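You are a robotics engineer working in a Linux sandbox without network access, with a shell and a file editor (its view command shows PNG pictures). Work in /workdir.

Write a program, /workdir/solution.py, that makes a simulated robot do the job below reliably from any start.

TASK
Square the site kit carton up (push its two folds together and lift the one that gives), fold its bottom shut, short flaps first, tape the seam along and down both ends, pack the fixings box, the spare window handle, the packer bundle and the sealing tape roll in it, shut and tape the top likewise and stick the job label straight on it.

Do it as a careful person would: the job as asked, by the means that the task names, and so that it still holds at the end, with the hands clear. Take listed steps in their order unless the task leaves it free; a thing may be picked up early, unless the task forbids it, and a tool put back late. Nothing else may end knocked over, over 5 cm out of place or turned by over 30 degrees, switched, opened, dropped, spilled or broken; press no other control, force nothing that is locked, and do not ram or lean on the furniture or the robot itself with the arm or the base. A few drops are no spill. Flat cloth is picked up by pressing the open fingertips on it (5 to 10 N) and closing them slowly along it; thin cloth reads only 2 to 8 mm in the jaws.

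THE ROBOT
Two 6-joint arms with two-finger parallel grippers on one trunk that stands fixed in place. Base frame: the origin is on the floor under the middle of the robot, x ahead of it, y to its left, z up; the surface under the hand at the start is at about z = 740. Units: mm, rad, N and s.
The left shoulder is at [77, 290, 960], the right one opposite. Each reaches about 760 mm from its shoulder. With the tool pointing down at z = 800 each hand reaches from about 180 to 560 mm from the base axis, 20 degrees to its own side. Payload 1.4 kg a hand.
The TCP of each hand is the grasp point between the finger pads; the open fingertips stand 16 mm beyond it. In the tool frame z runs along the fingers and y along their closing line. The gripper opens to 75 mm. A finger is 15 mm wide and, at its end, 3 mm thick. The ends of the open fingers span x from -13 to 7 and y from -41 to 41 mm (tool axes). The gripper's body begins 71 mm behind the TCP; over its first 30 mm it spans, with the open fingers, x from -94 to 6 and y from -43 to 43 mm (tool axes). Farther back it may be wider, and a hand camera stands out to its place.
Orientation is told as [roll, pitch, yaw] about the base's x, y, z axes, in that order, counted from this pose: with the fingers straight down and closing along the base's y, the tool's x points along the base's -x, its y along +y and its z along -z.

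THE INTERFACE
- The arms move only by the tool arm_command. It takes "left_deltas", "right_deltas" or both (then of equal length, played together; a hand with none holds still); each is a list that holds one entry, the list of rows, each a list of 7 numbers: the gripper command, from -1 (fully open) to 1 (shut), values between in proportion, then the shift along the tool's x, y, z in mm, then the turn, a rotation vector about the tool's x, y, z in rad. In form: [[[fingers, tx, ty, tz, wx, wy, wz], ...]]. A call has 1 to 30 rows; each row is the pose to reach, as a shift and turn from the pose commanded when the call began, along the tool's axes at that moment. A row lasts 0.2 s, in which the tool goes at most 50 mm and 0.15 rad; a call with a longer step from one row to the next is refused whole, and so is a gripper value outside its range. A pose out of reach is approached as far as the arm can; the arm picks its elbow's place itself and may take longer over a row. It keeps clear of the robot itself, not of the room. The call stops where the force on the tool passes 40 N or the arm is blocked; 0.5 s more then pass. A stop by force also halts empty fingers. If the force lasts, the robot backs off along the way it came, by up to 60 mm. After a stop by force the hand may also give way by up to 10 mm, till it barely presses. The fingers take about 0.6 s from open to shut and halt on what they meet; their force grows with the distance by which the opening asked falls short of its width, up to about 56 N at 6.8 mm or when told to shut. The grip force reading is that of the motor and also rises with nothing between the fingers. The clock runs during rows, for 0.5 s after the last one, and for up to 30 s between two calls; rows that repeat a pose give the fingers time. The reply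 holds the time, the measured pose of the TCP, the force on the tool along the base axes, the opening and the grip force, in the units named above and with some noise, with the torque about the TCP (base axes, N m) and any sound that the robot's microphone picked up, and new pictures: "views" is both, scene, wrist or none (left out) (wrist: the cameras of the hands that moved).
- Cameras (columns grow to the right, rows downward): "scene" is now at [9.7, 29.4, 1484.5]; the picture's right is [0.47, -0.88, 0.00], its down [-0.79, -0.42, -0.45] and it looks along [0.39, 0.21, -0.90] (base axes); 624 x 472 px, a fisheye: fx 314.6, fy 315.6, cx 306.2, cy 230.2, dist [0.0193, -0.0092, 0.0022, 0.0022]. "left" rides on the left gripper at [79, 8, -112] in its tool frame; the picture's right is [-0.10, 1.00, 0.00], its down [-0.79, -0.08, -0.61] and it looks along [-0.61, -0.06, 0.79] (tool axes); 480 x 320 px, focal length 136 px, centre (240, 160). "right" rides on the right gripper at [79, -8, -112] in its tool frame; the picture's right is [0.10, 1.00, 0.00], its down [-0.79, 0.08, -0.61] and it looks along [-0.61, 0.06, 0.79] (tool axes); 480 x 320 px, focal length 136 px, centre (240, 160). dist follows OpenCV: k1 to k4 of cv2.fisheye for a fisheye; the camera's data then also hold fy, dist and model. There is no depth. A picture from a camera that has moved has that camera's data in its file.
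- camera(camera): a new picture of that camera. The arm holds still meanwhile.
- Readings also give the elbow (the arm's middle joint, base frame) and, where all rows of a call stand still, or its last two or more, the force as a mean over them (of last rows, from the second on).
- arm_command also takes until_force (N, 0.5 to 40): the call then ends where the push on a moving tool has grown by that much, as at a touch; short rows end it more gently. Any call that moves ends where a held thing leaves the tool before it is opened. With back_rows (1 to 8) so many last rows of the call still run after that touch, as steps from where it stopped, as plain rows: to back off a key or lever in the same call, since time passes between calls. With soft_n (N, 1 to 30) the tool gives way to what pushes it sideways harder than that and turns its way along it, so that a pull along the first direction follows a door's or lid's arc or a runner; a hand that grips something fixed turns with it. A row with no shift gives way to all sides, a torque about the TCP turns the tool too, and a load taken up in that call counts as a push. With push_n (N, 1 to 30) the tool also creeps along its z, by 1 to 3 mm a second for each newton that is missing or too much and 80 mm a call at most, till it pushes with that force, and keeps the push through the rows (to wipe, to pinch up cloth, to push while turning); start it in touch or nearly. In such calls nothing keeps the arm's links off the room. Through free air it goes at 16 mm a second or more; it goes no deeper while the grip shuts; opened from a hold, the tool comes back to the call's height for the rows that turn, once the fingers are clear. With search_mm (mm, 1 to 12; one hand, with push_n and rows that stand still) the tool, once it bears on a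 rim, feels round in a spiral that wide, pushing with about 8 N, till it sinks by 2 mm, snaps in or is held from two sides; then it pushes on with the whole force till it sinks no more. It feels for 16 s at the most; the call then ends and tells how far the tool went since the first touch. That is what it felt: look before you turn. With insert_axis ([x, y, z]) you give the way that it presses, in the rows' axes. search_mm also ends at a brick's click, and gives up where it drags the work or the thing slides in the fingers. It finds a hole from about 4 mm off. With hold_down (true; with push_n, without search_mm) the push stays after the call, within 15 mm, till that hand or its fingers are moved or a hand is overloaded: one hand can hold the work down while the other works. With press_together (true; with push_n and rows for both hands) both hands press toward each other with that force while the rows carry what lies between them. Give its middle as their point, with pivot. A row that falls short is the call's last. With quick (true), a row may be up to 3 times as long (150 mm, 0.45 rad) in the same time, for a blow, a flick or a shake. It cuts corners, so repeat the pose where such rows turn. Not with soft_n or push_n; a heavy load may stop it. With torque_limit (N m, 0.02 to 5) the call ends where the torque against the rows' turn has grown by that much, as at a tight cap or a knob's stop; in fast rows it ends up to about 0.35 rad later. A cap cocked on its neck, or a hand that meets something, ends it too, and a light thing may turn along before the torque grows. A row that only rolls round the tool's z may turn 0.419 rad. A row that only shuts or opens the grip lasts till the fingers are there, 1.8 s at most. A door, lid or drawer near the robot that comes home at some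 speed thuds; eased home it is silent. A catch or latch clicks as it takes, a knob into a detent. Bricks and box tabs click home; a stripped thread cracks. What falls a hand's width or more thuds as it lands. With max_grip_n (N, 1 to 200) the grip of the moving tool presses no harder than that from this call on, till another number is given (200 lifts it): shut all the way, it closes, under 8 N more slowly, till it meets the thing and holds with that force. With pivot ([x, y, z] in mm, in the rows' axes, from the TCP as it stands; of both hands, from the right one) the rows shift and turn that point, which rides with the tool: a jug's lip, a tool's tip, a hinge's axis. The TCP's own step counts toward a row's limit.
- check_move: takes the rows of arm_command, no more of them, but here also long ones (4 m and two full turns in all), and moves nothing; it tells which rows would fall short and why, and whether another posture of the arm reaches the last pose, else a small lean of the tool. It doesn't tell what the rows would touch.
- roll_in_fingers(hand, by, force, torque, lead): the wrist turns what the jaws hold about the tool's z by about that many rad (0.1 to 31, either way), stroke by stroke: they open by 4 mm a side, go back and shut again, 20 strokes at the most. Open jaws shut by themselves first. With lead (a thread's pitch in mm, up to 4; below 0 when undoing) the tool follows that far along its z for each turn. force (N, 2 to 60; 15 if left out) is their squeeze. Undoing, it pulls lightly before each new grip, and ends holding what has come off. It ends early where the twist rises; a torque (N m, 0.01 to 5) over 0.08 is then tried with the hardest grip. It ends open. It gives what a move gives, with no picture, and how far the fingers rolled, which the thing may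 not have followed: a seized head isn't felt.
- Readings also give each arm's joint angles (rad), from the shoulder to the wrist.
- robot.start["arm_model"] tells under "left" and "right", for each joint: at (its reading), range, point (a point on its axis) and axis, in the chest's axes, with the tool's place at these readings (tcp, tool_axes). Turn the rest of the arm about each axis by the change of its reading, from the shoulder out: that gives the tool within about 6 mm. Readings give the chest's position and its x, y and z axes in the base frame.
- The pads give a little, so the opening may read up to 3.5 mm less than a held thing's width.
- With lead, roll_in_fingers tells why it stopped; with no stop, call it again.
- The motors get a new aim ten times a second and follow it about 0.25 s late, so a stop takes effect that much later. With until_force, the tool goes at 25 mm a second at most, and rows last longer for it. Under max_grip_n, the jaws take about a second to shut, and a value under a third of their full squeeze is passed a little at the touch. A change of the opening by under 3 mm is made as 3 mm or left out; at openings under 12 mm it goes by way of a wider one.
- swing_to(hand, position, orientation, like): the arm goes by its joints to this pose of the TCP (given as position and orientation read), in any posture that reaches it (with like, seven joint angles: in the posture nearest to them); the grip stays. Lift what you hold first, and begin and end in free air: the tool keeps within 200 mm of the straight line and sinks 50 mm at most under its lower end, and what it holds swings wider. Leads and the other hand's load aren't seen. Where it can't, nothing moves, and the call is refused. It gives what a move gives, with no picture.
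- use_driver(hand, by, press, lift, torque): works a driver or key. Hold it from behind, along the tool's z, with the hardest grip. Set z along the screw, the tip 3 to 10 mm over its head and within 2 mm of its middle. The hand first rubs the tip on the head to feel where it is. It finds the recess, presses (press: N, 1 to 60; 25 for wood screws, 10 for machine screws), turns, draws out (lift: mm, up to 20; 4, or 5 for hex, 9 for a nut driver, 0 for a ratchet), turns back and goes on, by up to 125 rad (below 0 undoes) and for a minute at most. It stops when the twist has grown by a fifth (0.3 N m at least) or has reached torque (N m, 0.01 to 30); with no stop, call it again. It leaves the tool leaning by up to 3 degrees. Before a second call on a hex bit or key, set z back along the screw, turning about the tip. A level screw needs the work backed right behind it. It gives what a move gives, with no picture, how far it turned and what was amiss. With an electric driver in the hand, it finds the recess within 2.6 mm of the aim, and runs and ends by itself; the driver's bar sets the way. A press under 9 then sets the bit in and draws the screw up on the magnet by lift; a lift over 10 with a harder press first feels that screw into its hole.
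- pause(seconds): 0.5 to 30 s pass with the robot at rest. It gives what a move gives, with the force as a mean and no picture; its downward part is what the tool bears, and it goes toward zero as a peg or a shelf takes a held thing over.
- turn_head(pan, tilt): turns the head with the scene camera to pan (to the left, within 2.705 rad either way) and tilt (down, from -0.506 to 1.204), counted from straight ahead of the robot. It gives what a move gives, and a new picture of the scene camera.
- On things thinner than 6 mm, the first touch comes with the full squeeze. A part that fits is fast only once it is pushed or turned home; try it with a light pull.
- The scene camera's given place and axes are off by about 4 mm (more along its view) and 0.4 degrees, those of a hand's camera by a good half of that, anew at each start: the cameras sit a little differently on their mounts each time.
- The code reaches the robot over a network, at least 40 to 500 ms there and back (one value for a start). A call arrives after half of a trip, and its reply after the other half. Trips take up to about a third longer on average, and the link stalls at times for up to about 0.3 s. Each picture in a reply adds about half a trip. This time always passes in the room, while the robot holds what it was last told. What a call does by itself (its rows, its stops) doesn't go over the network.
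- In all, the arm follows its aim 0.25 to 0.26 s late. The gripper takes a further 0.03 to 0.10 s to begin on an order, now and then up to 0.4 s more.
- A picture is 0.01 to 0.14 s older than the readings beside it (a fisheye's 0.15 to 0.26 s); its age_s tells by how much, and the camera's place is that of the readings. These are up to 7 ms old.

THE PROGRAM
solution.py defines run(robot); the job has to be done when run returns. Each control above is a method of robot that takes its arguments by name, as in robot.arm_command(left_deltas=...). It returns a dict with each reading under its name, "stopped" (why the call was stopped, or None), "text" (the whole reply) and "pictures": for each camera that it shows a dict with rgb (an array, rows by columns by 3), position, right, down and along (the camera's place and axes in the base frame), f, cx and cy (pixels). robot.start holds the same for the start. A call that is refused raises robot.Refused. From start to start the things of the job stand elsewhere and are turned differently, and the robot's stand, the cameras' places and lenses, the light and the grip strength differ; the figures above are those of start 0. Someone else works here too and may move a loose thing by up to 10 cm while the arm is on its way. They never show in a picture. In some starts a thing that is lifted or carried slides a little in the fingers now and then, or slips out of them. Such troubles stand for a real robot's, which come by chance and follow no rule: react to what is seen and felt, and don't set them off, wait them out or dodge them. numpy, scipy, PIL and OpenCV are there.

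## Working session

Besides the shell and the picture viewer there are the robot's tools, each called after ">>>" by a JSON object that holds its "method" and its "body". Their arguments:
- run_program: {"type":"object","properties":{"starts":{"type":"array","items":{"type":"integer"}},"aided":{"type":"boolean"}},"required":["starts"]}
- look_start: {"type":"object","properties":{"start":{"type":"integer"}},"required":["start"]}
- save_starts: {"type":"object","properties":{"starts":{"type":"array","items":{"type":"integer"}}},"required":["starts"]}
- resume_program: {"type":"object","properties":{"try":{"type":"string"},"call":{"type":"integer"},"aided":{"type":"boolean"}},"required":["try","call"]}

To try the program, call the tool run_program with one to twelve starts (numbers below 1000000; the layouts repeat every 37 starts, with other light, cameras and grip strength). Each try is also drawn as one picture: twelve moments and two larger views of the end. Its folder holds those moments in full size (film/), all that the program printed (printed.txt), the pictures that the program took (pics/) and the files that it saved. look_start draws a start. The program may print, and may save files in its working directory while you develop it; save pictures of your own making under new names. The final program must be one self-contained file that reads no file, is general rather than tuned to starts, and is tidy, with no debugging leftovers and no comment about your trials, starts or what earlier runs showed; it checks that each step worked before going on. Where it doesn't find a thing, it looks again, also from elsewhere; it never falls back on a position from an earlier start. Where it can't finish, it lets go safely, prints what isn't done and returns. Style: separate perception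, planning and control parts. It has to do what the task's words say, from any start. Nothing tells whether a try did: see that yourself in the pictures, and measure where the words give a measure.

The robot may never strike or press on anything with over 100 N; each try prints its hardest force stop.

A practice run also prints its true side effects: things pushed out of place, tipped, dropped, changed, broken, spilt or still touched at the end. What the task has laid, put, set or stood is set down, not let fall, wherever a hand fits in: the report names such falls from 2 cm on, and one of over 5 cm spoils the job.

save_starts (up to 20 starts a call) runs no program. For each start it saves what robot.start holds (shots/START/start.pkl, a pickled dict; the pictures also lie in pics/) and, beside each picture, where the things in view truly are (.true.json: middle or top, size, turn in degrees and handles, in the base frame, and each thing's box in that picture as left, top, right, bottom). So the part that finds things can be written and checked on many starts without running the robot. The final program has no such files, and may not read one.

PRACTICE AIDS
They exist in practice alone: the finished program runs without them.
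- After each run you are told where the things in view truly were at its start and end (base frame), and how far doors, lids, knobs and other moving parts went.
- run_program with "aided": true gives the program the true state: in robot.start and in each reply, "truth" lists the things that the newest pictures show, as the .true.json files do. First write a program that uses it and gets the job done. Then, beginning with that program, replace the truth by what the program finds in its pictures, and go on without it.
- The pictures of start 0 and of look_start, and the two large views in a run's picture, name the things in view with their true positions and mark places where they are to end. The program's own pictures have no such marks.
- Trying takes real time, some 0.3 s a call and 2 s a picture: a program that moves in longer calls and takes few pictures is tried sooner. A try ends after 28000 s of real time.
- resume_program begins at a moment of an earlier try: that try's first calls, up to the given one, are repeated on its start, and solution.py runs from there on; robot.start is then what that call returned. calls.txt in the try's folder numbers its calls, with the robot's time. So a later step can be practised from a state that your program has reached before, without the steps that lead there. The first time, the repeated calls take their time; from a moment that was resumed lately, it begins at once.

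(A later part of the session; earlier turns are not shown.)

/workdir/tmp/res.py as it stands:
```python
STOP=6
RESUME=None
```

```bash
cd /workdir && cat prog/60_control.py prog/65_skills.py
```

```text
# --------------------------------------------------------------------------------------
# Control
# --------------------------------------------------------------------------------------

Load = namedtuple("Load", "weight centre balls")  # what a hand carries, in its tool's axes
NOTHING = Load(0.0, np.zeros(3), np.zeros((0, 4)))


class Arms:
    """Moves the hands to true poses, making up for their errors and for their softness."""

    def __init__(self, robot):
        self.robot = robot
        self.reply = robot.start
        self.calibration = {hand: Calibration.of(np.zeros(15)) for hand in SIDE}
        self.told = {hand: self.read(hand) for hand in SIDE}
        self.asked = {hand: min(self.opening(hand), WIDE_OPEN) for hand in SIDE}
        self.load = dict.fromkeys(SIDE, NOTHING)
        self.trim = {hand: np.zeros(3) for hand in SIDE}
        self.unsure = set(SIDE)  # hands whose commanded pose is not known exactly
        self.heard = ""

    def read(self, hand):
        turn = Rotation.from_euler("xyz", self.reply[hand + "_orientation"]).as_matrix()
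        return Pose(np.array(self.reply[hand + "_position"], float), turn @ TOOL_DOWN)

    def opening(self, hand):
        return float(self.reply[hand + "_opening"])

    def joints(self, hand):
        return inverse(hand, self.read(hand))

    def pose(self, hand):
        return self.calibration[hand].tool(hand, self.joints(hand))

    def tip(self, hand):
        return point(self.pose(hand), *FINGERTIP)

    def on_tool(self, hand):
        return np.vstack([self.load[hand].balls, hand_balls(max(self.opening(hand), 0.0))])

    def balls(self, hand):
        return arm_balls(hand, inverse(hand, self.pose(hand)), self.on_tool(hand))

    def sag(self, hand, pose):
        weight, centre, _ = self.load[hand]
        return give(hand, inverse(hand, pose), point(pose, *centre)) @ (weight * UP)

    def felt(self, hand, at):
        """The force that the tool puts on something at a point, from how its joints give way."""
        pose = self.pose(hand)
        bent = inverse(hand, self.told[hand]) - self.joints(hand) - self.sag(hand, pose)
        return np.linalg.lstsq(give(hand, inverse(hand, pose), at) / FRICTION[:, None],
                               bent / FRICTION, rcond=None)[0]

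    def order(self, hand, aim):
        """The pose to command for an aim."""
        q = self.calibration[hand].readings(hand, Pose(aim.pose.p + self.trim[hand], aim.pose.R))
        q += self.sag(hand, aim.pose) + give(hand, inverse(hand, aim.pose), aim.point) @ aim.force
        return forward(hand, within_limits(q))

    def play(self, rows, **options):
        for first in range(0, len(rows), 30):
            part, deltas = rows[first:first + 30], {}
            for hand in part[0]:
                p, R = self.told[hand]
                deltas[hand + "_deltas"] = [[[1 - 2 * self.asked[hand] / WIDE_OPEN,
                                              *(R.T @ (row[hand].p - p)).tolist(),
                                              *turn_between(R, row[hand].R).tolist()] for row in part]]
            self.reply = self.robot.arm_command(**deltas, **options)
            self.told.update(part[-1])
            self.heard += " " + str(self.reply.get("heard") or "")
            short = [f"{key}: {self.reply[key]}" for key in self.reply if "out of reach" in key]
            if self.reply["stopped"] or short:
                self.told = {hand: self.read(hand) for hand in SIDE}
                self.unsure = set(SIDE)
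                raise Trouble(self.reply["stopped"] or short[0])

    def move(self, step=20.0, turn=0.1, stay=0, **paths):
        """Takes each hand through its list of aims, in straight lines and in step with the other."""
        last, rows = dict(self.told), []
        for k in range(max(len(path) for path in paths.values())):
            goal = {hand: self.order(hand, path[min(k, len(path) - 1)]) for hand, path in paths.items()}
            count = math.ceil(max(max(np.linalg.norm(goal[hand].p - last[hand].p) / step,
                                      np.linalg.norm(turn_between(last[hand].R, goal[hand].R)) / turn, 1)
                                  for hand in goal))
            rows += [{hand: reachable(hand, blend(last[hand], goal[hand], n / count)) for hand in goal}
                     for n in range(1, count + 1)]
            last.update(goal)
        self.play(rows + rows[-1:] * stay)

    def reached(self, hand, aim):
        """Where the point of the tool is that the aim is about."""
        return point(self.pose(hand), *aim.pose.R.T @ (aim.point - aim.pose.p))

    def settle(self, hand, aim, tries=4, tolerance=1.5, against=None, step=6.0):
        """Goes to an aim and trims out what friction leaves, but not along the way it pushes."""
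        against = unit(aim.force) if aim.force.any() else against
        for _ in range(tries):
            self.move(step, 0.05, 1, **{hand: [aim]})
            miss = aim.point - self.reached(hand, aim)
            if against is not None:
                miss -= (miss @ against) * against
            if np.linalg.norm(miss) < tolerance:
                break
            self.trim[hand] = np.clip(self.trim[hand] + np.clip(0.6 * miss, -6, 6), -25, 25)
        return self.reached(hand, aim)

    def feel(self, hand, aim, way, far, step=4.0):
        """Steps from an aim along a way until the tool no longer follows; gives where that is."""
        last, slow = None, 0
        for distance in np.arange(8, far + 16, step):
            here = self.settle(hand, aim.shifted(distance * way), 1, 0.0, way)
            slow = slow + 1 if last is not None and (here - last) @ way < 0.3 * step else 0
            if slow == 2:
                return here
            last = here
        raise Trouble(f"the {hand} hand feels nothing where it should")

    def wait(self, seconds):
        self.reply = self.robot.pause(seconds=seconds)

    def relax(self):
        """Stops pushing."""
        for hand in SIDE:
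            self.trim[hand] = np.zeros(3)
        self.move(8.0, **{hand: [Aim(self.pose(hand))] for hand in SIDE})

    def fingers(self, force=200.0, **openings):
        if any(abs(self.asked[hand] - opening) > 1 for hand, opening in openings.items()):
            self.asked.update(openings)
            self.play([{hand: self.told[hand] for hand in openings}] * 7, max_grip_n=force)

    def travel(self, hand, goal, boxes):
        """Goes by the joints to a pose, keeping clear of the boxes and of the other arm."""
        self.trim[hand] = np.zeros(3)
        here = within_limits(inverse(hand, self.pose(hand)))
        way = route(hand, here, within_limits(inverse(hand, goal)), self.on_tool(hand), boxes,
                    self.balls(OTHER[hand]))
        if way is None:
            raise Trouble(f"the {hand} hand finds no free way")
        path = []
        for q in way:
            count = int(np.abs(q - here).max() / 0.11) + 2
            shares = [*np.linspace(0, 1, count + 1)[1:-1], 1 - 0.4 / count, 1]
            path += [Aim(forward(hand, here + (q - here) * share)) for share in shares]
            here = q
        self.move(25.0 if self.load[hand].weight else 45.0, 0.14, 1, **{hand: path})

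    def swing(self, hand, goal):
        """Lets the robot find the way, which also makes the commanded pose known exactly."""
        pose = self.order(hand, Aim(goal))
        self.reply = self.robot.swing_to(
            hand=hand, position=pose.p.tolist(), like=np.insert(inverse(hand, pose), 2, 0.0).tolist(),
            orientation=Rotation.from_matrix(pose.R @ TOOL_DOWN).as_euler("xyz").tolist())
        self.told[hand] = pose
        self.unsure.discard(hand)

    def rest(self, boxes, hands=tuple(SIDE)):
        for hand in hands:
            if np.linalg.norm(self.pose(hand).p - resting(hand).p) > 40:
                self.travel(hand, resting(hand), boxes)
            if hand in self.unsure:
                self.swing(hand, resting(hand))


class Eyes:
    """Takes pictures, with the cameras' places set right."""

    AHEAD = -0.12

    def __init__(self, robot, arms):
        self.robot, self.arms = robot, arms
        self.tints, self.pan, self.head_error = {}, None, {}

    def take(self, name):
        data = self.robot.camera(camera=name)["pictures"][name]
        camera = Camera.of(data)
        balls = np.vstack([self.arms.balls(hand) for hand in SIDE])
        given = camera.pose
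        if name in SIDE:
            camera.pose = compose(compose(self.arms.pose(name), seen_from(self.arms.read(name), given)),
                                  self.arms.calibration[name].mount)
        away = np.linalg.norm(balls[:, :3] - camera.pose.p, axis=1) > balls[:, 3] + 60
        picture = Picture(data["rgb"], camera, balls[away], self.tints.get(name))
        self.tints[name] = picture.tint
        return picture, given

    def wrist(self, hand):
        return self.take(hand)[0]

    def sighting(self, hand):
        picture, given = self.take(hand)
        return picture, self.arms.joints(hand), seen_from(self.arms.read(hand), given)

    def head(self, pan=AHEAD):
        if pan != self.pan:
            self.robot.turn_head(pan=pan, tilt=1.05)
            self.pan = pan
        picture, given = self.take("scene")
        picture.camera = picture.camera.at(compose(given, self.head_error or BASE))
        return picture

    def bench(self):
        """Finds the bench, and by it the head camera's error."""
        for pan in (self.AHEAD, -0.5, 0.3):
            picture = self.head(pan)
            given = picture.camera.pose
            bench, fit = find_bench(picture)
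            if fits(fit):
                self.head_error = seen_from(given, picture.camera.pose)
                return bench
        raise Trouble("the bench is not seen")


def expect(holds, complaint):
    if not holds:
        raise Trouble(complaint)


class Skills:
    """The motions that touch things. Each begins with the hands at its first aims, in free air."""

    def __init__(self, arms):
        self.arms = arms

    def miss(self, paths):
        """How far the worse hand is from the end of its path."""
        return max(np.linalg.norm(self.arms.reached(hand, path[-1]) - path[-1].point)
                   for hand, path in paths.items())

    def follow(self, paths, step=6.0, stay=0):
        self.arms.move(step, 0.06, stay, **paths)
        note('follow',{h:(self.arms.reached(h,p[-1])-p[-1].point).round().tolist() for h,p in paths.items()})
        return self.miss(paths)

    def grip(self, hand, thing, grasp):
        arms, grip, pose = self.arms, GRIPS[thing.kind], compose(thing.frame, grasp)
        arms.settle(hand, Aim(raised(pose, 38)), 2, step=10)
        arms.settle(hand, Aim(pose), 3)
        arms.fingers(grip.force, **{hand: 0.0})
        note('grip',thing.kind.name,arms.opening(hand),arms.pose(hand).p-pose.p)
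        expect(-6 < arms.opening(hand) - grip.width < 12, f"the {thing.kind.name} is not in the jaws")
        middle = seen_from(grasp, Pose(np.array([15.0 * (thing.kind is GUN), 0, 15]), np.eye(3))).p
        arms.load[hand] = Load(grip.weight, middle, carried(thing, grasp))

    def lift(self, hand, height):
        pose = self.arms.pose(hand)
        self.arms.move(6.0, stay=1, **{hand: [Aim(raised(pose, 15))]})
        self.arms.move(12.0, stay=1, **{hand: [Aim(raised(pose, height))]})

    def set_down(self, hand, kind, pose, height):
        """From a height above the pose; the thing's weight is handed over before the jaws open."""
        arms = self.arms
        arms.settle(hand, Aim(raised(pose, height)), 3)
        arms.settle(hand, Aim(raised(pose, 12)), 2, step=10)
        arms.load[hand] = arms.load[hand]._replace(weight=0.0)
        arms.settle(hand, Aim(pose, -1.0 * UP), 1, step=4)
        note('set',kind.name,arms.opening(hand),arms.pose(hand).p-pose.p)
        arms.fingers(**{hand: arms.opening(hand) + (8 if height > HOVER else 18)})
        arms.load[hand] = NOTHING
        arms.move(10.0, **{hand: [Aim(raised(pose, height))]})

    def drag(self, drag):
        def paths(spots, up=0.0, down=0.0):
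            return {press.hand: [pressing_on(press, spot, up, down) for spot in spots] for press in drag.presses}

        start, down = drag.thing.spot, 7.0 if drag.thing.kind is LYING else 4.0
        self.follow(paths([start], 6))
        self.follow(paths([start], 0, down), stay=1)
        self.follow(paths([between(start, drag.spot, share) for share in np.linspace(0, 1, 9)], 0, down), 8)
        for _ in range(2):
            for hand, (aim,) in paths([drag.spot]).items():
                self.arms.trim[hand] += np.clip(aim.point - self.arms.reached(hand, aim), -15, 15) * (1, 1, 0)
            self.follow(paths([drag.spot], 0, down), stay=1)
        self.arms.trim = {hand: np.zeros(3) for hand in SIDE}
        self.follow(paths([drag.spot], 0, down))
        self.follow(paths([drag.spot], 40), 10)

    def push_folds_together(self, frame):
        """Gives the places, in the flat carton's frame, where the fingertips meet its folds."""
        def tips():
            return {hand: seen_from(frame, Pose(self.arms.tip(hand), frame.R)).p for hand in SIDE}

        def at(places, out, push, down):
            return {hand: [at_fold(hand, frame, places[hand] - SIDE[hand] * out * X, push, down)] for hand in SIDE}

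        self.follow(at({hand: fold + 2 * UP for hand, fold in FLAT_FOLDS.items()}, 18, 0, 3), 8)
        self.follow(at({hand: FLAT_FOLDS[hand] + tip * UP for hand, tip in tips().items()}, -10, 3, 3), 4)
        met = tips()
        note('folds',met)
        expect(abs(met["right"][0] - met["left"][0] - LENGTH - WIDTH - 8) < 22, "the fingertips miss the folds")
        self.follow({hand: [opening_up(hand, frame, met[hand], 0)] for hand in SIDE}, 5)
        return tips()

    def open_up(self, lying):
        """Lifts the fold that gives, and takes it past square because the card springs back."""
        frame, angle = lying.frame, lying.angles[0]
        starts = self.push_folds_together(frame) if angle < 12 else FLAT_FOLDS
        for first, last in itertools.pairwise([0 if angle < 12 else angle, *(a for a in (60, 100, 143) if a > angle)]):
            self.follow(both(lambda hand, angle: opening_up(hand, frame, starts[hand], angle),
                             np.linspace(first, last, 12)))
        back = [opening_up("right", frame, starts["right"], angle) for angle in (130, 110, 100)]
        self.follow({"right": back[:2] + [Aim(raised(back[2].pose, 55))]}, 10)

    def shift(self, hold, squeeze, weight):
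        """Takes the carton between the fingertips and sets it down where the hold ends."""
        def spread():
            return np.linalg.norm(self.arms.tip("left") - self.arms.tip("right")) - 2 * hold.half

        self.follow(both(lambda hand, force: swinging(hand, hold, 0, force), (0, squeeze)), 5, 1)
        note('spread',spread())
        expect(abs(spread()) < 25, "the carton is not between the fingertips")
        for first, last in ((0, 0.3), (0.3, 0.7), (0.7, 1)):
            self.follow(both(lambda hand, share: swinging(hand, hold, share, squeeze, weight),
                             np.linspace(first, last, 7)), 8, 2 * (last > 0.5))
            note('spread',spread())
        self.follow({hand: [swinging(hand, hold, 1), beside(hand, hold, True)] for hand in SIDE})

    def fold_short_flaps(self, carton):
        """Bends them well past level and keeps them so for a while, so that they stay about level."""
        def paths(angles, push=0.0, gap=0.0):
            return both(lambda hand, angle: on_short_flap(hand, carton, angle, min(push, angle / 15), gap), angles)

        self.follow(paths(np.linspace(min(carton.angles[:2]), 90, 10), 3))
        miss = self.follow(paths(np.linspace(90, 138, 6), 3), stay=1)
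        self.arms.wait(30)
        self.follow(paths((120, 100, 70, 45), gap=15), 12)
        expect(miss < 35, "the short flaps do not go down")

    def fold_long_flaps(self, carton):
        """Tells whether they went all the way."""
        def paths(ways):
            return both(lambda hand, way: on_long_flap(hand, carton, *way), ways)

        self.follow(paths(LONG_FLAP_START), 12)
        miss = self.follow(paths(LONG_FLAP_FOLD[:3]), 5)
        if miss < 35:
            miss = self.follow(paths(LONG_FLAP_FOLD[3:]), stay=1)
            self.arms.wait(10)
            self.follow(paths(LONG_FLAP_END), 8)
        else:
            self.follow(paths((LONG_FLAP_FOLD[0], *LONG_FLAP_START[::-1])), 8)
        return miss < 22

    def hold_shut(self, carton, hold):
        self.follow({"left": [hold(carton, 20, 4), hold(carton, 0, 18)]}, stay=1)
        return self.arms.reached("left", hold(carton))[2] - hold(carton).point[2]

    def press_label(self, hand, carton, place):
        self.follow({hand: [on_label(hand, carton, place, 25)]}, 10, 1)
        self.follow({hand: [on_label(hand, carton, place, 0, 6)]}, stay=2)


class Taping:
    """Runs the gun's roller over a carton. Where its faces are is felt with the gun itself."""

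    END, TOP = TO_END + ROLLER_RADIUS, CARD + ROLLER_RADIUS  # where the roller's middle runs
    PRESS = 7.0

    def __init__(self, arms, carton):
        self.arms, self.carton = arms, carton
        self.error = np.zeros(3)

    def aim(self, x, y, z, slope, force=NO_FORCE):
        return with_roller(self.carton, self.error + (x, y, self.TOP + z), slope, force)

    def go(self, x, z, slope, force=NO_FORCE, y=0.0, tries=1):
        aim = self.aim(x, y, z, slope, force)
        here = self.arms.settle("right", aim, tries, 2.0 if tries > 1 else 0.0)
        note('tape',np.array([x,y,z,slope]),force,'miss',rim(self.carton).R.T@(here-aim.point),'F',rim(self.carton).R.T@self.arms.felt('right',here),self.arms.reply.get('heard') or '')

    def feel(self, x, z, slope, way, y=0.0, gap=20.0):
        """Finds the face that the roller should meet at a place, coming along a way."""
        start, R = np.array([x, y, z]) - gap * way, rim(self.carton).R
        self.go(start[0], start[2], slope, y=start[1], tries=3)
        met = self.arms.feel("right", self.aim(*start, slope), R @ way, gap + 25)
        error = (met - self.aim(x, y, z, slope).point) @ R @ way
        note('felt',way,error)
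        self.error += error * way

    def lean(self, x, z, slope, way, forces):
        for force in forces:
            self.go(x, z, slope, force * way)

    def find_carton(self):
        side = -TO_SIDE - ROLLER[2]
        self.feel(80, -40, 85, Y, side, 25)
        self.error -= 2 * Y
        self.go(80, -40, 85, y=side - 20)
        self.go(80, 30, 85, y=side - 20)
        self.feel(85, 0, 85, -UP)
        self.go(85, 15, 85)
        self.go(self.END + 25, 15, 85)
        self.feel(self.END, -60, 88, -X, gap=25)

    def up_the_far_end(self):
        self.lean(self.END, -60, 88, -X, (2, 4.5, self.PRESS))
        for z in (-50, -40, -32, -25, -20):
            self.go(self.END, z, 88, -self.PRESS * X)
        self.lean(self.END, -20, 88, -X, (3, 0))
        self.go(self.END + 4, 4, 86)
        self.go(self.END - 20, 4, 85, tries=4)
        self.lean(self.END - 20, 0, 85, -UP, (2, 4.5, self.PRESS))
        self.along_the_seam((32, 48))

    def along_the_seam(self, distances=(70, 95, 120, 145, 170, 195, 212, 223, 229)):
        for distance in distances:
            self.go(self.END - distance, 0, seam_slope(self.END - distance), -self.PRESS * UP)

    def down_the_near_end(self):
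        x, slope = self.END - 229, seam_slope(-self.END)
        self.error[2] += self.arms.reached("right", self.aim(x, 0, 0, slope))[2] - self.aim(x, 0, 0, slope).point[2]
        self.lean(x, 0, slope, -UP, (3, 0))
        self.go(-self.END - 11, 2, slope)
        self.feel(-self.END, -20, slope, X)
        self.lean(-self.END, -21, slope, X, (1.5, 3, 5, self.PRESS))
        for z in (-30, -40, -50, -60):
            self.go(-self.END, z, slope, self.PRESS * X)

    def cut(self):
        """Tilts the blade into the tape."""
        self.arms.heard = ""
        for slope in range(48, 74, 5):
            self.go(-self.END, -60, slope, 5 * X)
            if "snap" in self.arms.heard:
                break
        self.lean(-self.END, -60, slope, X, (2, 0))
        self.go(-self.END - 30, -50, 50)
        self.go(-self.END - 30, -50, 50, y=-70)
        return "snap" in self.arms.heard
```

```bash
cd /workdir && cat prog/70_job.py prog/90_dev.py prog/95_exp.py build.sh
```

```text
# --------------------------------------------------------------------------------------
# The job
# --------------------------------------------------------------------------------------

Held = namedtuple("Held", "thing grasp")  # the thing as it lay before it was picked up


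class Workshop:
    """Keeps track of the things, and handles them: it looks, plans, moves and checks."""

    def __init__(self, robot):
        self.arms = Arms(robot)
        self.eyes = Eyes(robot, self.arms)
        self.skills = Skills(self.arms)
        self.bench = None
        self.things = {}  # what lies or stands on the bench, by name
        self.held = {}  # by hand
        self.maybe = []  # what else the carton may have become
        self.lost = []  # things that have left the hand and are yet to be found

    @property
    def plan(self):
        return Planner(self.bench, self.things)

    def others(self, *names):
        return [thing for name, thing in self.things.items() if name not in names]

    def boxes(self, *names):
        return boxes_of(self.others(*names)) + bench_top()

    def seek(self, guesses, picture, radii=(0, 130)):
        """Finds a thing: where it was, near there, anywhere on the bench, with the head turned."""
        kind = guesses[0].kind
        others = self.others(kind.name)
        middle = [thing.moved(thing.spot._replace(x=self.bench.spot.x - 80, y=self.bench.spot.y))
                  for thing in guesses]
        for radius in radii:
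            found = find(picture, guesses, others, self.bench, radius, kind in GRIPS)
            if found:
                return found
        for pan in (None, 0.3, -0.6):
            found = find(picture if pan is None else self.eyes.head(pan), middle, others, self.bench, 660, True)
            if found:
                return found
        raise Trouble(f"the {kind.name} is not seen")

    def survey(self):
        for hand in SIDE:
            self.arms.swing(hand, resting(hand))
        self.bench = self.eyes.bench()
        picture = self.eyes.head()
        back = Thing(LEAFLET, self.bench.spot._replace(x=self.bench.spot.x + BENCH_DEPTH / 3))
        self.things[LEAFLET.name] = search(picture, back, [], self.bench, 250, LEAFLET.yaws)[0]
        for kind in (LYING, GUN, FEEDER, *CONTENTS):
            unplaced = Thing(kind, self.bench.spot, (2.0,) if kind is LYING else ())
            self.things[kind.name] = self.seek([unplaced], picture, ())
        if slots_favour(picture, self.things["carton"]) < 0:
            self.things["carton"] = turned_round(self.things["carton"])

    def calibrate(self):
        for hand in SIDE:
            sightings = []
            for pose in viewpoints(hand):
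                self.arms.travel(hand, pose, self.boxes())
                sightings.append(self.eyes.sighting(hand))
            self.arms.rest(self.boxes())
            calibration, fit = fit_hand(hand, sightings, [self.bench, *self.others()])
            note('cal',hand,fit.support,fit.points,fit.values[:6]*1000,fit.values[6:9])
            expect(fit.support > 0.4, f"the {hand} hand's pictures do not agree with the head's")
            self.arms.calibration[hand] = calibration

    def look(self, name="carton"):
        """Finds one thing for sure and the others as far as they show, with the arms out of sight."""
        self.arms.rest(self.boxes())
        picture = self.eyes.head()
        self.things["carton"] = self.seek([self.things["carton"], *self.maybe], picture)
        self.maybe = []
        while self.lost:
            thing = self.lost[-1]
            self.things[thing.kind.name] = self.seek([thing], picture)
            self.lost.pop()
        for thing in self.others("carton", LEAFLET.name):
            others = self.others(thing.kind.name)
            found, fit = refine([picture], thing, others)
            if thing.kind.name == name:
                found = self.seek([thing], picture)
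            elif fit.points < 30 or fit.support < 0.6:
                found = fit.points >= 30 and find(picture, [thing], others, self.bench, 130, True)
            self.things[thing.kind.name] = found or thing
        note('look',[(n[:4],np.array(t.spot).round().tolist()) for n,t in self.things.items()])
        return self.things[name]

    def confirm(self, thing, hand=None):
        """The thing as it is seen now that the hands are near; it must not have been moved."""
        for camera in (hand, None) if hand else (None,):
            picture = self.eyes.wrist(camera) if camera else self.eyes.head()
            found, fit = refine([picture], thing, self.others(thing.kind.name))
            note('confirm',thing.kind.name,camera,np.array(found.spot)-thing.spot,np.array(found.angles),fit.support,fit.points)
            if fits(fit) and apart(found.spot, thing.spot) < 18:
                return found
        expect(fit.points < 20, f"the {thing.kind.name} has been moved")
        return thing

    def approach(self, aims, opening=0.0):
        self.arms.fingers(**dict.fromkeys(aims, opening))
        for hand, aim in aims.items():
            self.arms.travel(hand, aim.pose, self.boxes())

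    def pick(self, hand, thing, grasp):
        self.approach({hand: Aim(raised(compose(thing.frame, grasp), HOVER))},
                      min(GRIPS[thing.kind].width + 24, WIDE_OPEN))
        thing = self.confirm(thing, hand)
        self.skills.grip(hand, thing, grasp)
        self.held[hand] = Held(self.things.pop(thing.kind.name).moved(thing.spot), grasp)
        self.skills.lift(hand, HOVER)
        expect(self.holds(hand), f"the {thing.kind.name} has slipped")

    def holds(self, hand):
        return self.arms.opening(hand) > GRIPS[self.held[hand].thing.kind].width - 7

    def put(self, hand, target):
        thing, grasp = self.held[hand]
        pose = compose(target, grasp)
        self.arms.travel(hand, raised(pose, 45), self.boxes())
        self.skills.set_down(hand, thing.kind, pose, 45)
        self.things[thing.kind.name] = thing.moved(spot_of(target))
        del self.held[hand]

    def move_thing(self, way):
        """Carries out a transfer or a drag."""
        if isinstance(way, Transfer):
            self.pick(way.hand, way.thing, way.grasp)
            self.put(way.hand, way.target)
        else:
            self.approach({press.hand: pressing_on(press, way.thing.spot, 40) for press in way.presses})
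            self.confirm(way.thing)
            self.skills.drag(way)
            self.things[way.thing.kind.name] = way.thing.moved(way.spot)

    def shift(self, choice, weight=2.0):
        hold, landed = choice.option_or("no hold is found for the carton")
        note('shift',choice.merit,np.array(landed.spot),hold.pitches)
        carton = self.things["carton"]
        self.approach({hand: beside(hand, hold) for hand in SIDE})
        self.confirm(carton)
        self.things["carton"], self.maybe = landed, [carton]
        self.skills.shift(hold, 6.5 + weight, weight)

    def bring(self, spot_for, weight=2.0):
        """Carries the standing carton until it is where a planner's method wants it."""
        for _ in range(5):
            carton = self.look()
            spot = spot_for(self.plan, carton)
            if spot == carton.spot:
                return carton
            self.shift(self.plan.carry(carton, spot), weight)
        raise Trouble("the carton does not get to its place")

    def withdraw(self):
        """Stops pushing, puts back what the hands hold, and takes them clear."""
        self.arms.relax()
        for hand in list(self.held):
            if not self.holds(hand):
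                thing, grasp = self.held.pop(hand)
                self.arms.load[hand] = NOTHING
                self.lost.append(thing.moved(spot_of(compose(self.arms.pose(hand), seen_from(grasp, BASE)))))
        for hand in SIDE:
            if hand in self.held:
                self.put(hand, self.held[hand].thing.frame)
            elif 3 < self.arms.opening(hand) and self.arms.asked[hand] == 0:
                self.arms.fingers(**{hand: min(self.arms.opening(hand) + 15, WIDE_OPEN)})
        self.arms.rest(self.boxes())


class Job(Workshop):
    """The steps of the job. Each starts from what it sees, so that it can be tried again."""

    def __init__(self, robot):
        super().__init__(robot)
        self.gun_home = None
        self.packed = []
        self.side = None  # of the carton, for the window handle

    @property
    def weight(self):
        return 2.0 + sum(GRIPS[kind].weight for kind in self.packed)

    def prepare(self):
        self.survey()
        self.calibrate()
        self.gun_home = self.gun_home or self.things[GUN.name].spot

    def make_room(self):
        for _ in range(10):
            self.look()
            way = self.plan.clearing()
            if way is None:
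                return
            self.move_thing(way)

    def square(self):
        for _ in range(6):
            lying = self.look()
            if lying.angles[0] > 78:
                return
            spot = self.plan.squaring_spot(lying) if lying.angles[0] < 12 else lying.spot
            if spot != lying.spot:
                self.move_thing(self.plan.drag(lying, spot).option_or("the flat carton can't be dragged"))
                continue
            self.approach({hand: before_fold(hand, lying) for hand in SIDE})
            lying = self.confirm(lying)
            self.things["carton"] = lying._replace(angles=(90.0,))
            self.maybe = [lying._replace(angles=(angle,)) for angle in (2.0, 30.0, 60.0)]
            self.skills.open_up(lying)
        raise Trouble("the carton does not stay square")

    def turn(self, to, ways):
        """Tips the carton over, by the planner's method for the way it stands, until it is of a kind."""
        for _ in range(len(ways) + 2):
            carton = self.look()
            if carton.kind is to:
                return
            self.shift(ways[carton.kind](self.plan, carton))
        raise Trouble("the carton does not turn over")

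    def turn_bottom_up(self):
        self.turn(UPSIDE_DOWN, {LYING: Planner.stand_up})

    def turn_upright(self):
        self.turn(UPRIGHT, {UPSIDE_DOWN: Planner.tip_on_end, ON_END: Planner.tip_upright})

    def fold_short_flaps(self):
        carton = self.look() if self.things["carton"].kind is UPSIDE_DOWN else self.bring(
            Planner.taping_spot, self.weight)
        self.approach({hand: on_short_flap(hand, carton, min(carton.angles[:2]), gap=22) for hand in SIDE})
        carton = self.confirm(carton)
        self.things["carton"] = carton._replace(angles=(85.0, 85.0, *carton.angles[2:]))
        self.maybe = [carton]
        self.skills.fold_short_flaps(carton)

    def fold_long_flaps(self):
        if min(self.look().angles[:2]) < 70:
            self.fold_short_flaps()
        carton = self.bring(Planner.taping_spot, self.weight)
        self.approach({hand: on_long_flap(hand, carton, *LONG_FLAP_START[0]) for hand in SIDE})
        carton = self.confirm(carton)
        if not self.skills.fold_long_flaps(carton):
            self.things["carton"] = carton._replace(angles=(60.0, 60.0, 10.0, 10.0))
            raise Trouble("the long flaps do not go down")
        self.things["carton"] = carton._replace(angles=(88.0, 88.0, 53.0, 53.0))

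    def lay_gun_to_hand(self):
        for _ in range(3):
            gun = self.look(GUN.name)
            if self.plan.to_hand(gun) > 0.5:
                return gun
            self.move_thing(self.plan.gun_to_hand(self.gun_home).option_or("the tape gun is out of reach"))
        raise Trouble("the tape gun can't be laid to hand")

    def tape(self):
        self.lay_gun_to_hand()
        carton = self.bring(Planner.taping_spot, self.weight)
        self.pick("right", self.things[GUN.name], TAPING_GRASP)
        self.approach({"left": astride_seam(carton, 70)}, WIDE_OPEN)
        carton = self.confirm(carton)
        expect(self.skills.hold_shut(carton, astride_seam) < 20, "the flaps do not stay down")
        taping = Taping(self.arms, carton)
        self.arms.travel("right", taping.aim(80, -140, 20, 85).pose, self.boxes())
        taping.find_carton()
        self.arms.heard = ""
        taping.up_the_far_end()
        self.skills.follow({"left": [astride_seam(carton, 0), astride_seam(carton, 35)]})
        self.arms.fingers(left=0.0)
        self.skills.follow({"left": [beside_seam(carton, 45)]}, 12)
        self.skills.hold_shut(carton, beside_seam)
        taping.along_the_seam()
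        taping.down_the_near_end()
        unwound = "rip" in self.arms.heard
        expect(taping.cut() and unwound, "no tape has been laid")
        self.skills.follow({"left": [beside_seam(carton), beside_seam(carton, 50)]})
        self.things["carton"], self.maybe = carton._replace(angles=SHUT), [carton]
        self.arms.rest(self.boxes(), ["left"])
        self.put("right", self.held["right"].thing.frame)
        expect(min(self.look().angles) > 75, "the tape does not hold the flaps")

    def pack(self, kind):
        for _ in range(4):
            carton = self.bring(Planner.packing_spot, self.weight) if not self.packed else self.look()
            self.look(kind.name)
            self.side = self.side or self.plan.handle_side()
            way = self.plan.packing(kind, self.side)
            if way.target.p[2] == TABLE:
                self.move_thing(way)
                continue
            self.pick(way.hand, way.thing, way.grasp)
            height = OVER_FLAPS - way.target.p[2]
            self.arms.travel(way.hand, raised(compose(way.target, way.grasp), height), self.boxes())
            berth = compose(self.confirm(carton).frame, seen_from(carton.frame, way.target))
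            self.skills.set_down(way.hand, kind, compose(berth, way.grasp), height)
            del self.held[way.hand]
            self.packed.append(kind)
            return
        raise Trouble(f"the {kind.name} can't be brought into reach")

    def put_gun_back(self):
        for _ in range(3):
            gun = self.look(GUN.name)
            if apart(gun.spot, self.gun_home) < 32 and abs(wrap(gun.spot.yaw - self.gun_home.yaw)) < 18:
                return
            self.move_thing(self.plan.gun_home(self.gun_home).option_or("the tape gun's place is out of reach"))
        raise Trouble("the tape gun is not back in its place")

    def label(self):
        carton = self.bring(Planner.labelling_spot, self.weight)
        pinch = self.plan.labelling(carton).option_or("the label is out of reach")
        hand, other, feeder = pinch.hand, OTHER[pinch.hand], self.look(FEEDER.name)
        self.approach({hand: pinching(pinch, label_frame(feeder), *LABEL_PEEL[0], back=50)}, 32.0)
        frame = label_frame(self.confirm(feeder, hand))
        self.arms.settle(hand, pinching(pinch, frame, *LABEL_PEEL[0], back=35), 3)
        self.arms.settle(hand, pinching(pinch, frame, *LABEL_PEEL[0]), 3)
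        self.arms.fingers(**{hand: 0.0})
        self.skills.follow({hand: [pinching(pinch, frame, *way) for way in LABEL_PEEL]}, 4)
        self.arms.travel(hand, pinching(pinch, pinch.target, *LABEL_LAY[0]).pose, self.boxes())
        target = compose(self.confirm(carton).frame, seen_from(carton.frame, pinch.target))
        for way in LABEL_LAY:
            self.arms.settle(hand, pinching(pinch, target, *way), 2, step=4)
        self.approach({other: on_label(other, carton, point(target, 35, 0, 0), 50)})
        self.skills.press_label(other, carton, point(target, 35, 0, 0))
        self.arms.fingers(**{hand: 8.0})
        self.skills.follow({hand: [pinching(pinch, target, *LABEL_LAY[-1], back=55)]}, 3)
        self.arms.rest(self.boxes(), [hand])
        for x, last in itertools.pairwise((35, 5, -22, -46, 48)):
            self.skills.follow({other: [on_label(other, carton, point(target, x, 0, 0), 25)]})
            self.skills.press_label(other, carton, point(target, last, 0, 0))
        self.skills.follow({other: [on_label(other, carton, point(target, last, 0, 0), 50)]})
        self.look()

    def steps(self):
        shutting = (("fold the {} short flaps", self.fold_short_flaps),
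                    ("fold the {} long flaps", self.fold_long_flaps), ("tape the {}", self.tape))
        return [("find the things", self.prepare),
                ("make room", self.make_room),
                ("square the carton up", self.square),
                ("turn its bottom up", self.turn_bottom_up),
                *((what.format("bottom"), step) for what, step in shutting),
                ("turn it upright", self.turn_upright),
                *(("pack the " + kind.name, functools.partial(self.pack, kind)) for kind in CONTENTS),
                *((what.format("top"), step) for what, step in shutting),
                ("put the tape gun back", self.put_gun_back),
                ("stick the label on", self.label)]

    def attempt(self, step, tries=4):
        for left in reversed(range(tries)):
            try:
                return step()
            except Trouble as trouble:
                say('TROUBLE',trouble)
                if not left:
                    raise
                self.withdraw()
import pickle, traceback, time
np.set_printoptions(precision=1, suppress=True, linewidth=170)
ALLKINDS={k:v for k,v in list(globals().items()) if isinstance(v,Kind)}
def plain(x):
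    if isinstance(x,Kind): return ('#kind',[k for k,v in ALLKINDS.items() if v is x][0])
    if isinstance(x,tuple) and hasattr(x,'_fields'): return ('#nt',type(x).__name__,[plain(v) for v in x])
    if isinstance(x,Camera): return ('#cam',plain(x.pose),x.focal,x.centre,x.distortion)
    if isinstance(x,dict): return {k:plain(v) for k,v in x.items() if k not in ('pictures','robot','arms','eyes','skills','arm_model','text')}
    if isinstance(x,(list,tuple)): return type(x)(plain(v) for v in x)
    return x
def fancy(x):
    if isinstance(x,tuple) and len(x) and isinstance(x[0],str) and x[0][:1]=='#':
        if x[0]=='#kind': return ALLKINDS[x[1]]
        if x[0]=='#cam': return Camera(fancy(x[1]),*x[2:])
        return globals()[x[1]](*[fancy(v) for v in x[2]])
    if isinstance(x,dict): return {k:fancy(v) for k,v in x.items()}
    if isinstance(x,(list,tuple)): return type(x)(fancy(v) for v in x)
    return x
class Spy:
    def __init__(s,robot): s.r=robot; s.start=robot.start; s.Refused=robot.Refused; s.n=0; s.T={}; s.calls=[]; s.pics=[]; s.notes=[]; s.job=None; s.raw=None
    def __getattr__(s,name):
        def call(**k):
            r=getattr(s.r,name)(**k); s.n+=1; s.raw=r
            for t in r.get('truth') or []: s.T[t['name'].replace('site kit carton ','')]=t
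            if 'left_position' in r:
                import sys; f=sys._getframe(1); st=[]
                while f: st.append('%s:%d'%(f.f_code.co_name,f.f_lineno)); f=f.f_back
                s.calls.append(dict(n=s.n,name=name,stack=st[:8],reply=plain({a:b for a,b in r.items() if a!='truth'})))
            return r
        return call
SPY=None
def note(*a):
    SPY.notes.append('#%d '%SPY.n+' '.join('%.2f'%x if isinstance(x,float) else str(x) for x in a))
def say(*a): note(*a); print(SPY.notes[-1])
_take=Eyes.take
def take(self,name):
    p,g=_take(self,name); j=SPY.job
    SPY.pics.append(dict(n=SPY.n,cam=name,rgb=SPY.raw['pictures'][name]['rgb'],picture=p,given=plain(g),things=plain(j.things),bench=plain(j.bench),truth=SPY.raw.get('truth'),step=SPY.step,q={h:self.arms.joints(h) for h in SIDE},read=plain({h:self.arms.read(h) for h in SIDE}),cal=plain(self.arms.calibration)))
    return p,g
Eyes.take=take
def state(job): return plain(dict(job=vars(job),A=vars(job.arms),E=vars(job.eyes),n=SPY.n,T=SPY.T))
def dump():
    P=[dict(e,picture=None,camera=plain(e['picture'].camera),balls=e['picture'].arms,tint=e['picture'].tint) for e in SPY.pics]
    pickle.dump(dict(pics=P,calls=SPY.calls,notes=SPY.notes),open('log.pkl','wb')); open('notes.txt','w').write('\n'.join(SPY.notes)+'\n')
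def run(robot):
    global SPY
    SPY=Spy(robot); job=SPY.job=Job(SPY); at=None; SPY.step=''
    if RESUME:
        d=fancy(pickle.loads(RESUME)); vars(job).update(d['job']); vars(job.arms).update(d['A']); vars(job.eyes).update(d['E']); SPY.n=d['n']; SPY.T=d['T']; at=d['at']
    try:
        for k,(name,step) in enumerate(dev_steps(job)):
            if at is not None and k<=at: continue
            SPY.step=name; t0=time.process_time(); job.attempt(step,TRIES); note('== %d %s'%(k,name),'cpu',time.process_time()-t0,'clock',job.arms.reply['clock'])
            pickle.dump(dict(state(job),at=k),open('ck_%d.pkl'%k,'wb'))
            if STOP is not None and k>=STOP: break
        say('ended after',k,name)
    except Exception as e:
        say('FAILED in',k,name,repr(e)); note(traceback.format_exc()); print(traceback.format_exc().splitlines()[-3])
    finally: dump()
TRIES=2
def dev_steps(job): return job.steps()
#!/bin/sh
# build.sh final | build.sh dev [STOP [RUN CK]]
if [ "$1" = final ]; then cat prog/[0-8]*.py > solution.py; exit; fi
python3 - "$@" <<'P' > tmp/res.py
import sys,glob,pickle
print('STOP=%s'%(sys.argv[2] if len(sys.argv)>2 else None))
if len(sys.argv)>4:
    r=sorted(glob.glob('runs/%s*'%sys.argv[3]))[-1]; b=open(r+'/ck_%s.pkl'%sys.argv[4],'rb').read()
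    print('RESUME=%r'%b); print(r,'call',pickle.loads(b)['n'],file=sys.stderr)
else: print('RESUME=None')
P
cat prog/[0-9]*.py tmp/res.py > solution.py; python3 -m py_compile solution.py
```

```bash
cd /workdir && cat tmp/h2.py tmp/h3.py tmp/h4.py; grep -n "" runs/054_start3/notes.txt | sed -n '1,400p' | grep -v " find \| look " | sed -n '30,80p' | cut -c1-200
```

```text
import pickle, sys, glob, json, time
from PIL import Image
for f in sorted(glob.glob('/workdir/prog/[0-8]*.py')): exec(compile(open(f).read(),f,'exec'))
np.set_printoptions(precision=2, suppress=True, linewidth=160)
def LOG(r): return pickle.load(open(sorted(glob.glob('/workdir/runs/%s*'%r))[-1]+'/log.pkl','rb'))
def save(ims,cols,name='/workdir/tmp/m.png'):
    H=max(i.shape[0] for i in ims); W=max(i.shape[1] for i in ims); ims=[np.pad(i,((0,H-i.shape[0]),(0,W-i.shape[1]),(0,0))) for i in ims]
    while len(ims)%cols: ims.append(ims[0]*0)
    Image.fromarray(np.vstack([np.hstack(ims[i:i+cols]) for i in range(0,len(ims),cols)])).save(name)
def text(im,s,y=12): cv2.putText(im,s,(2,y),0,.42,(255,0,255),1); return im
def rect(pic,c,yaw,z,w,h,mm=0.5,cam=None,grid=20):
    cam=cam or Camera.of(pic); u,v=np.meshgrid(np.arange(-w/2,w/2,mm),-np.arange(-h/2,h/2,mm))
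    P=np.array([c[0],c[1],z])+u[...,None]*heading(yaw)+v[...,None]*heading(yaw+90); uv=cam.project(P).astype(np.float32)
    im=cv2.remap(pic['rgb'],uv[...,0],uv[...,1],cv2.INTER_CUBIC)
    if grid:
        for x in np.arange(-400,401,grid):
            for y in np.arange(-400,401,grid): cv2.circle(im,(int((x+w/2)/mm),int((h/2-y)/mm)),1 if x or y else 2,(0,0,255),-1)
    return im
def TR(e): return {t['name'].replace('site kit carton ',''):t for t in e['truth']}
def balls_of(last):
    B=[]
    for h in SIDE:
        R=Rotation.from_euler('xyz',last[h+'_orientation']).as_matrix()@TOOL_DOWN
        B.append(arm_balls(h,inverse(h,Pose(np.array(last[h+'_position']),R)),hand_balls(last[h+'_opening'])))
    return np.vstack(B)
def PIC(e):
    cam=Camera.of(e['pic']); B=balls_of(e['last']); B=B[np.linalg.norm(B[:,:3]-cam.pose.p,axis=1)>B[:,3]+40]
    return Picture(e['pic']['rgb'],cam,B)
KINDS={'fixings box':FIXINGS,'spare window handle':HANDLE,'packer bundle':BUNDLE,'sealing tape roll':ROLL,'red tape gun':GUN,'job label':FEEDER,'leaflet':LEAFLET}
def true_things(T):
    o={}
    for n,k in KINDS.items():
        if n in T: t=T[n]; o[k.name]=Thing(k,Spot(*t['centre'][:2],t['yaw']+(90 if k in(FEEDER,LEAFLET) else 0)))
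    if 'inside' in T: t=T['inside']; p=np.array(t['top'])+42*heading(t['yaw']+90); o['carton']=Thing(LYING,Spot(p[0],p[1],t['yaw']),(2.,))
    return o
def draw(pic,things,S=2,box=None):
    im=cv2.resize(np.clip(pic.rgb,0,255).astype(np.uint8),None,fx=S,fy=S,interpolation=cv2.INTER_CUBIC)
    for t in things:
        so=t.solids(); o=Outline(pic,so,solids_of([u for u in things if u is not t and u.kind is not BENCH]))
        if not len(o.solid): continue
        n,e,ok=find_edges(pic,o,so,pic.camera,3); px=pic.camera.project(o.places(so)); ok&=np.linalg.norm(px-e,axis=1)<1.6
        for p,k in zip(px,ok): cv2.circle(im,tuple(((p+0.5)*S-0.5).round().astype(int)),1 if S>2 else 0,(0,0,255) if k else (255,0,0),-1)
    return im if box is None else im[box[1]*S:box[3]*S,box[0]*S:box[2]*S]
exec(open('/workdir/tmp/h2.py').read())
_s=open('/workdir/prog/90_dev.py').read(); exec(_s[:_s.index('class Spy')])
def note(*a): pass
say=print
def RUN(r): return sorted(glob.glob('/workdir/runs/%s*'%r))[-1]
def PICS(r): return LOG(r)['pics']
def P3(e):
    p=Picture(e['rgb'],fancy(e['camera']),e['balls'],e['tint']); return p
def TT(e): return {t['name'].replace('site kit carton ',''):t for t in e['truth'] or []}
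def CK(r,k): return fancy(pickle.load(open(RUN(r)+'/ck_%d.pkl'%k,'rb')))
exec(open('/workdir/tmp/h3.py').read())
LAY=fancy(pickle.load(open('/workdir/tmp/lay.pkl','rb')))
COL=dict(warm=(220,160,100),red=(230,40,40),green=(30,170,60),dark=(50,50,60),white=(250,250,250),bench=(150,175,165))
def top(things,bench,title='',mm=4.0,extra=()):
    im=np.full((int(1000/mm),int(1500/mm),3),90,np.uint8)
    px=lambda P:np.stack([(600-P[...,1])/mm,(1000-P[...,0])/mm],-1).round().astype(np.int32)
    for t in [bench,*things]:
        for c,P in t.solids(): cv2.fillConvexPoly(im,cv2.convexHull(px(P)),COL[c])
        if t.kind is LYING: cv2.circle(im,tuple(px(point(t.frame,-110,-100,0))),3,(0,0,255),-1)
    for t in extra:
        for c,P in t.solids(): cv2.polylines(im,[cv2.convexHull(px(P))],True,(0,0,255))
    for h in SIDE: cv2.circle(im,tuple(px(shoulder(h))),3,(0,0,0),-1); cv2.circle(im,tuple(px(shoulder(h))),int(600/mm),(120,120,120),1)
    return text(im,title)
def jm(paths): return min(joint_margin(inverse(h,a.pose)) for h,p in paths.items() for a in p)
def show(name,paths):
    for h,p in paths.items():
        o=''
        for a in p:
            q=inverse(h,a.pose); m=np.r_[q-LIMITS[:,0],LIMITS[:,1]-q]; k=m.argmin(); o+=' %3d%s'%(100*m[k],'%d%s'%(k%6+1,'-+'[k//6]) and ('/%d%s'%(k%6+1,'-+'[k//6]) if m[k]<.2 else ''))
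        print('%-8s %s'%(name,h[0]),o)
56:#104 spread -54.82
57:#105 follow {'left': [-1.0, -25.0, 19.0], 'right': [-7.0, 29.0, 20.0]}
58:#105 spread -54.50
59:#106 follow {'left': [2.0, -3.0, 1.0], 'right': [-1.0, 1.0, 1.0]}
70:#113 TROUBLE the carton is not seen
81:#120 TROUBLE the carton is not seen
82:#120 FAILED in 3 turn its bottom up Trouble('the carton is not seen')
83:#120 Traceback (most recent call last):
84:  File "solution.py", line 2411, in run
85:    SPY.step=name; t0=time.process_time(); job.attempt(step,TRIES); note('== %d %s'%(k,name),'cpu',time.process_time()-t0,'clock',job.arms.reply['clock'])
86:                                           ~~~~~~~~~~~^^^^^^^^^^^^
87:  File "solution.py", line 2353, in attempt
88:    return step()
89:  File "solution.py", line 2225, in turn_bottom_up
90:    self.turn(UPSIDE_DOWN, {LYING: Planner.stand_up})
91:    ~~~~~~~~~^^^^^^^^^^^^^^^^^^^^^^^^^^^^^^^^^^^^^^^^
92:  File "solution.py", line 2218, in turn
93:    carton = self.look()
94:  File "solution.py", line 2074, in look
95:    self.things["carton"] = self.seek([self.things["carton"], *self.maybe], picture)
96:                            ~~~~~~~~~^^^^^^^^^^^^^^^^^^^^^^^^^^^^^^^^^^^^^^^^^^^^^^^
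97:  File "solution.py", line 2043, in seek
98:    raise Trouble(f"the {kind.name} is not seen")
99:<run_path>.Trouble: the carton is not seen
100:
```

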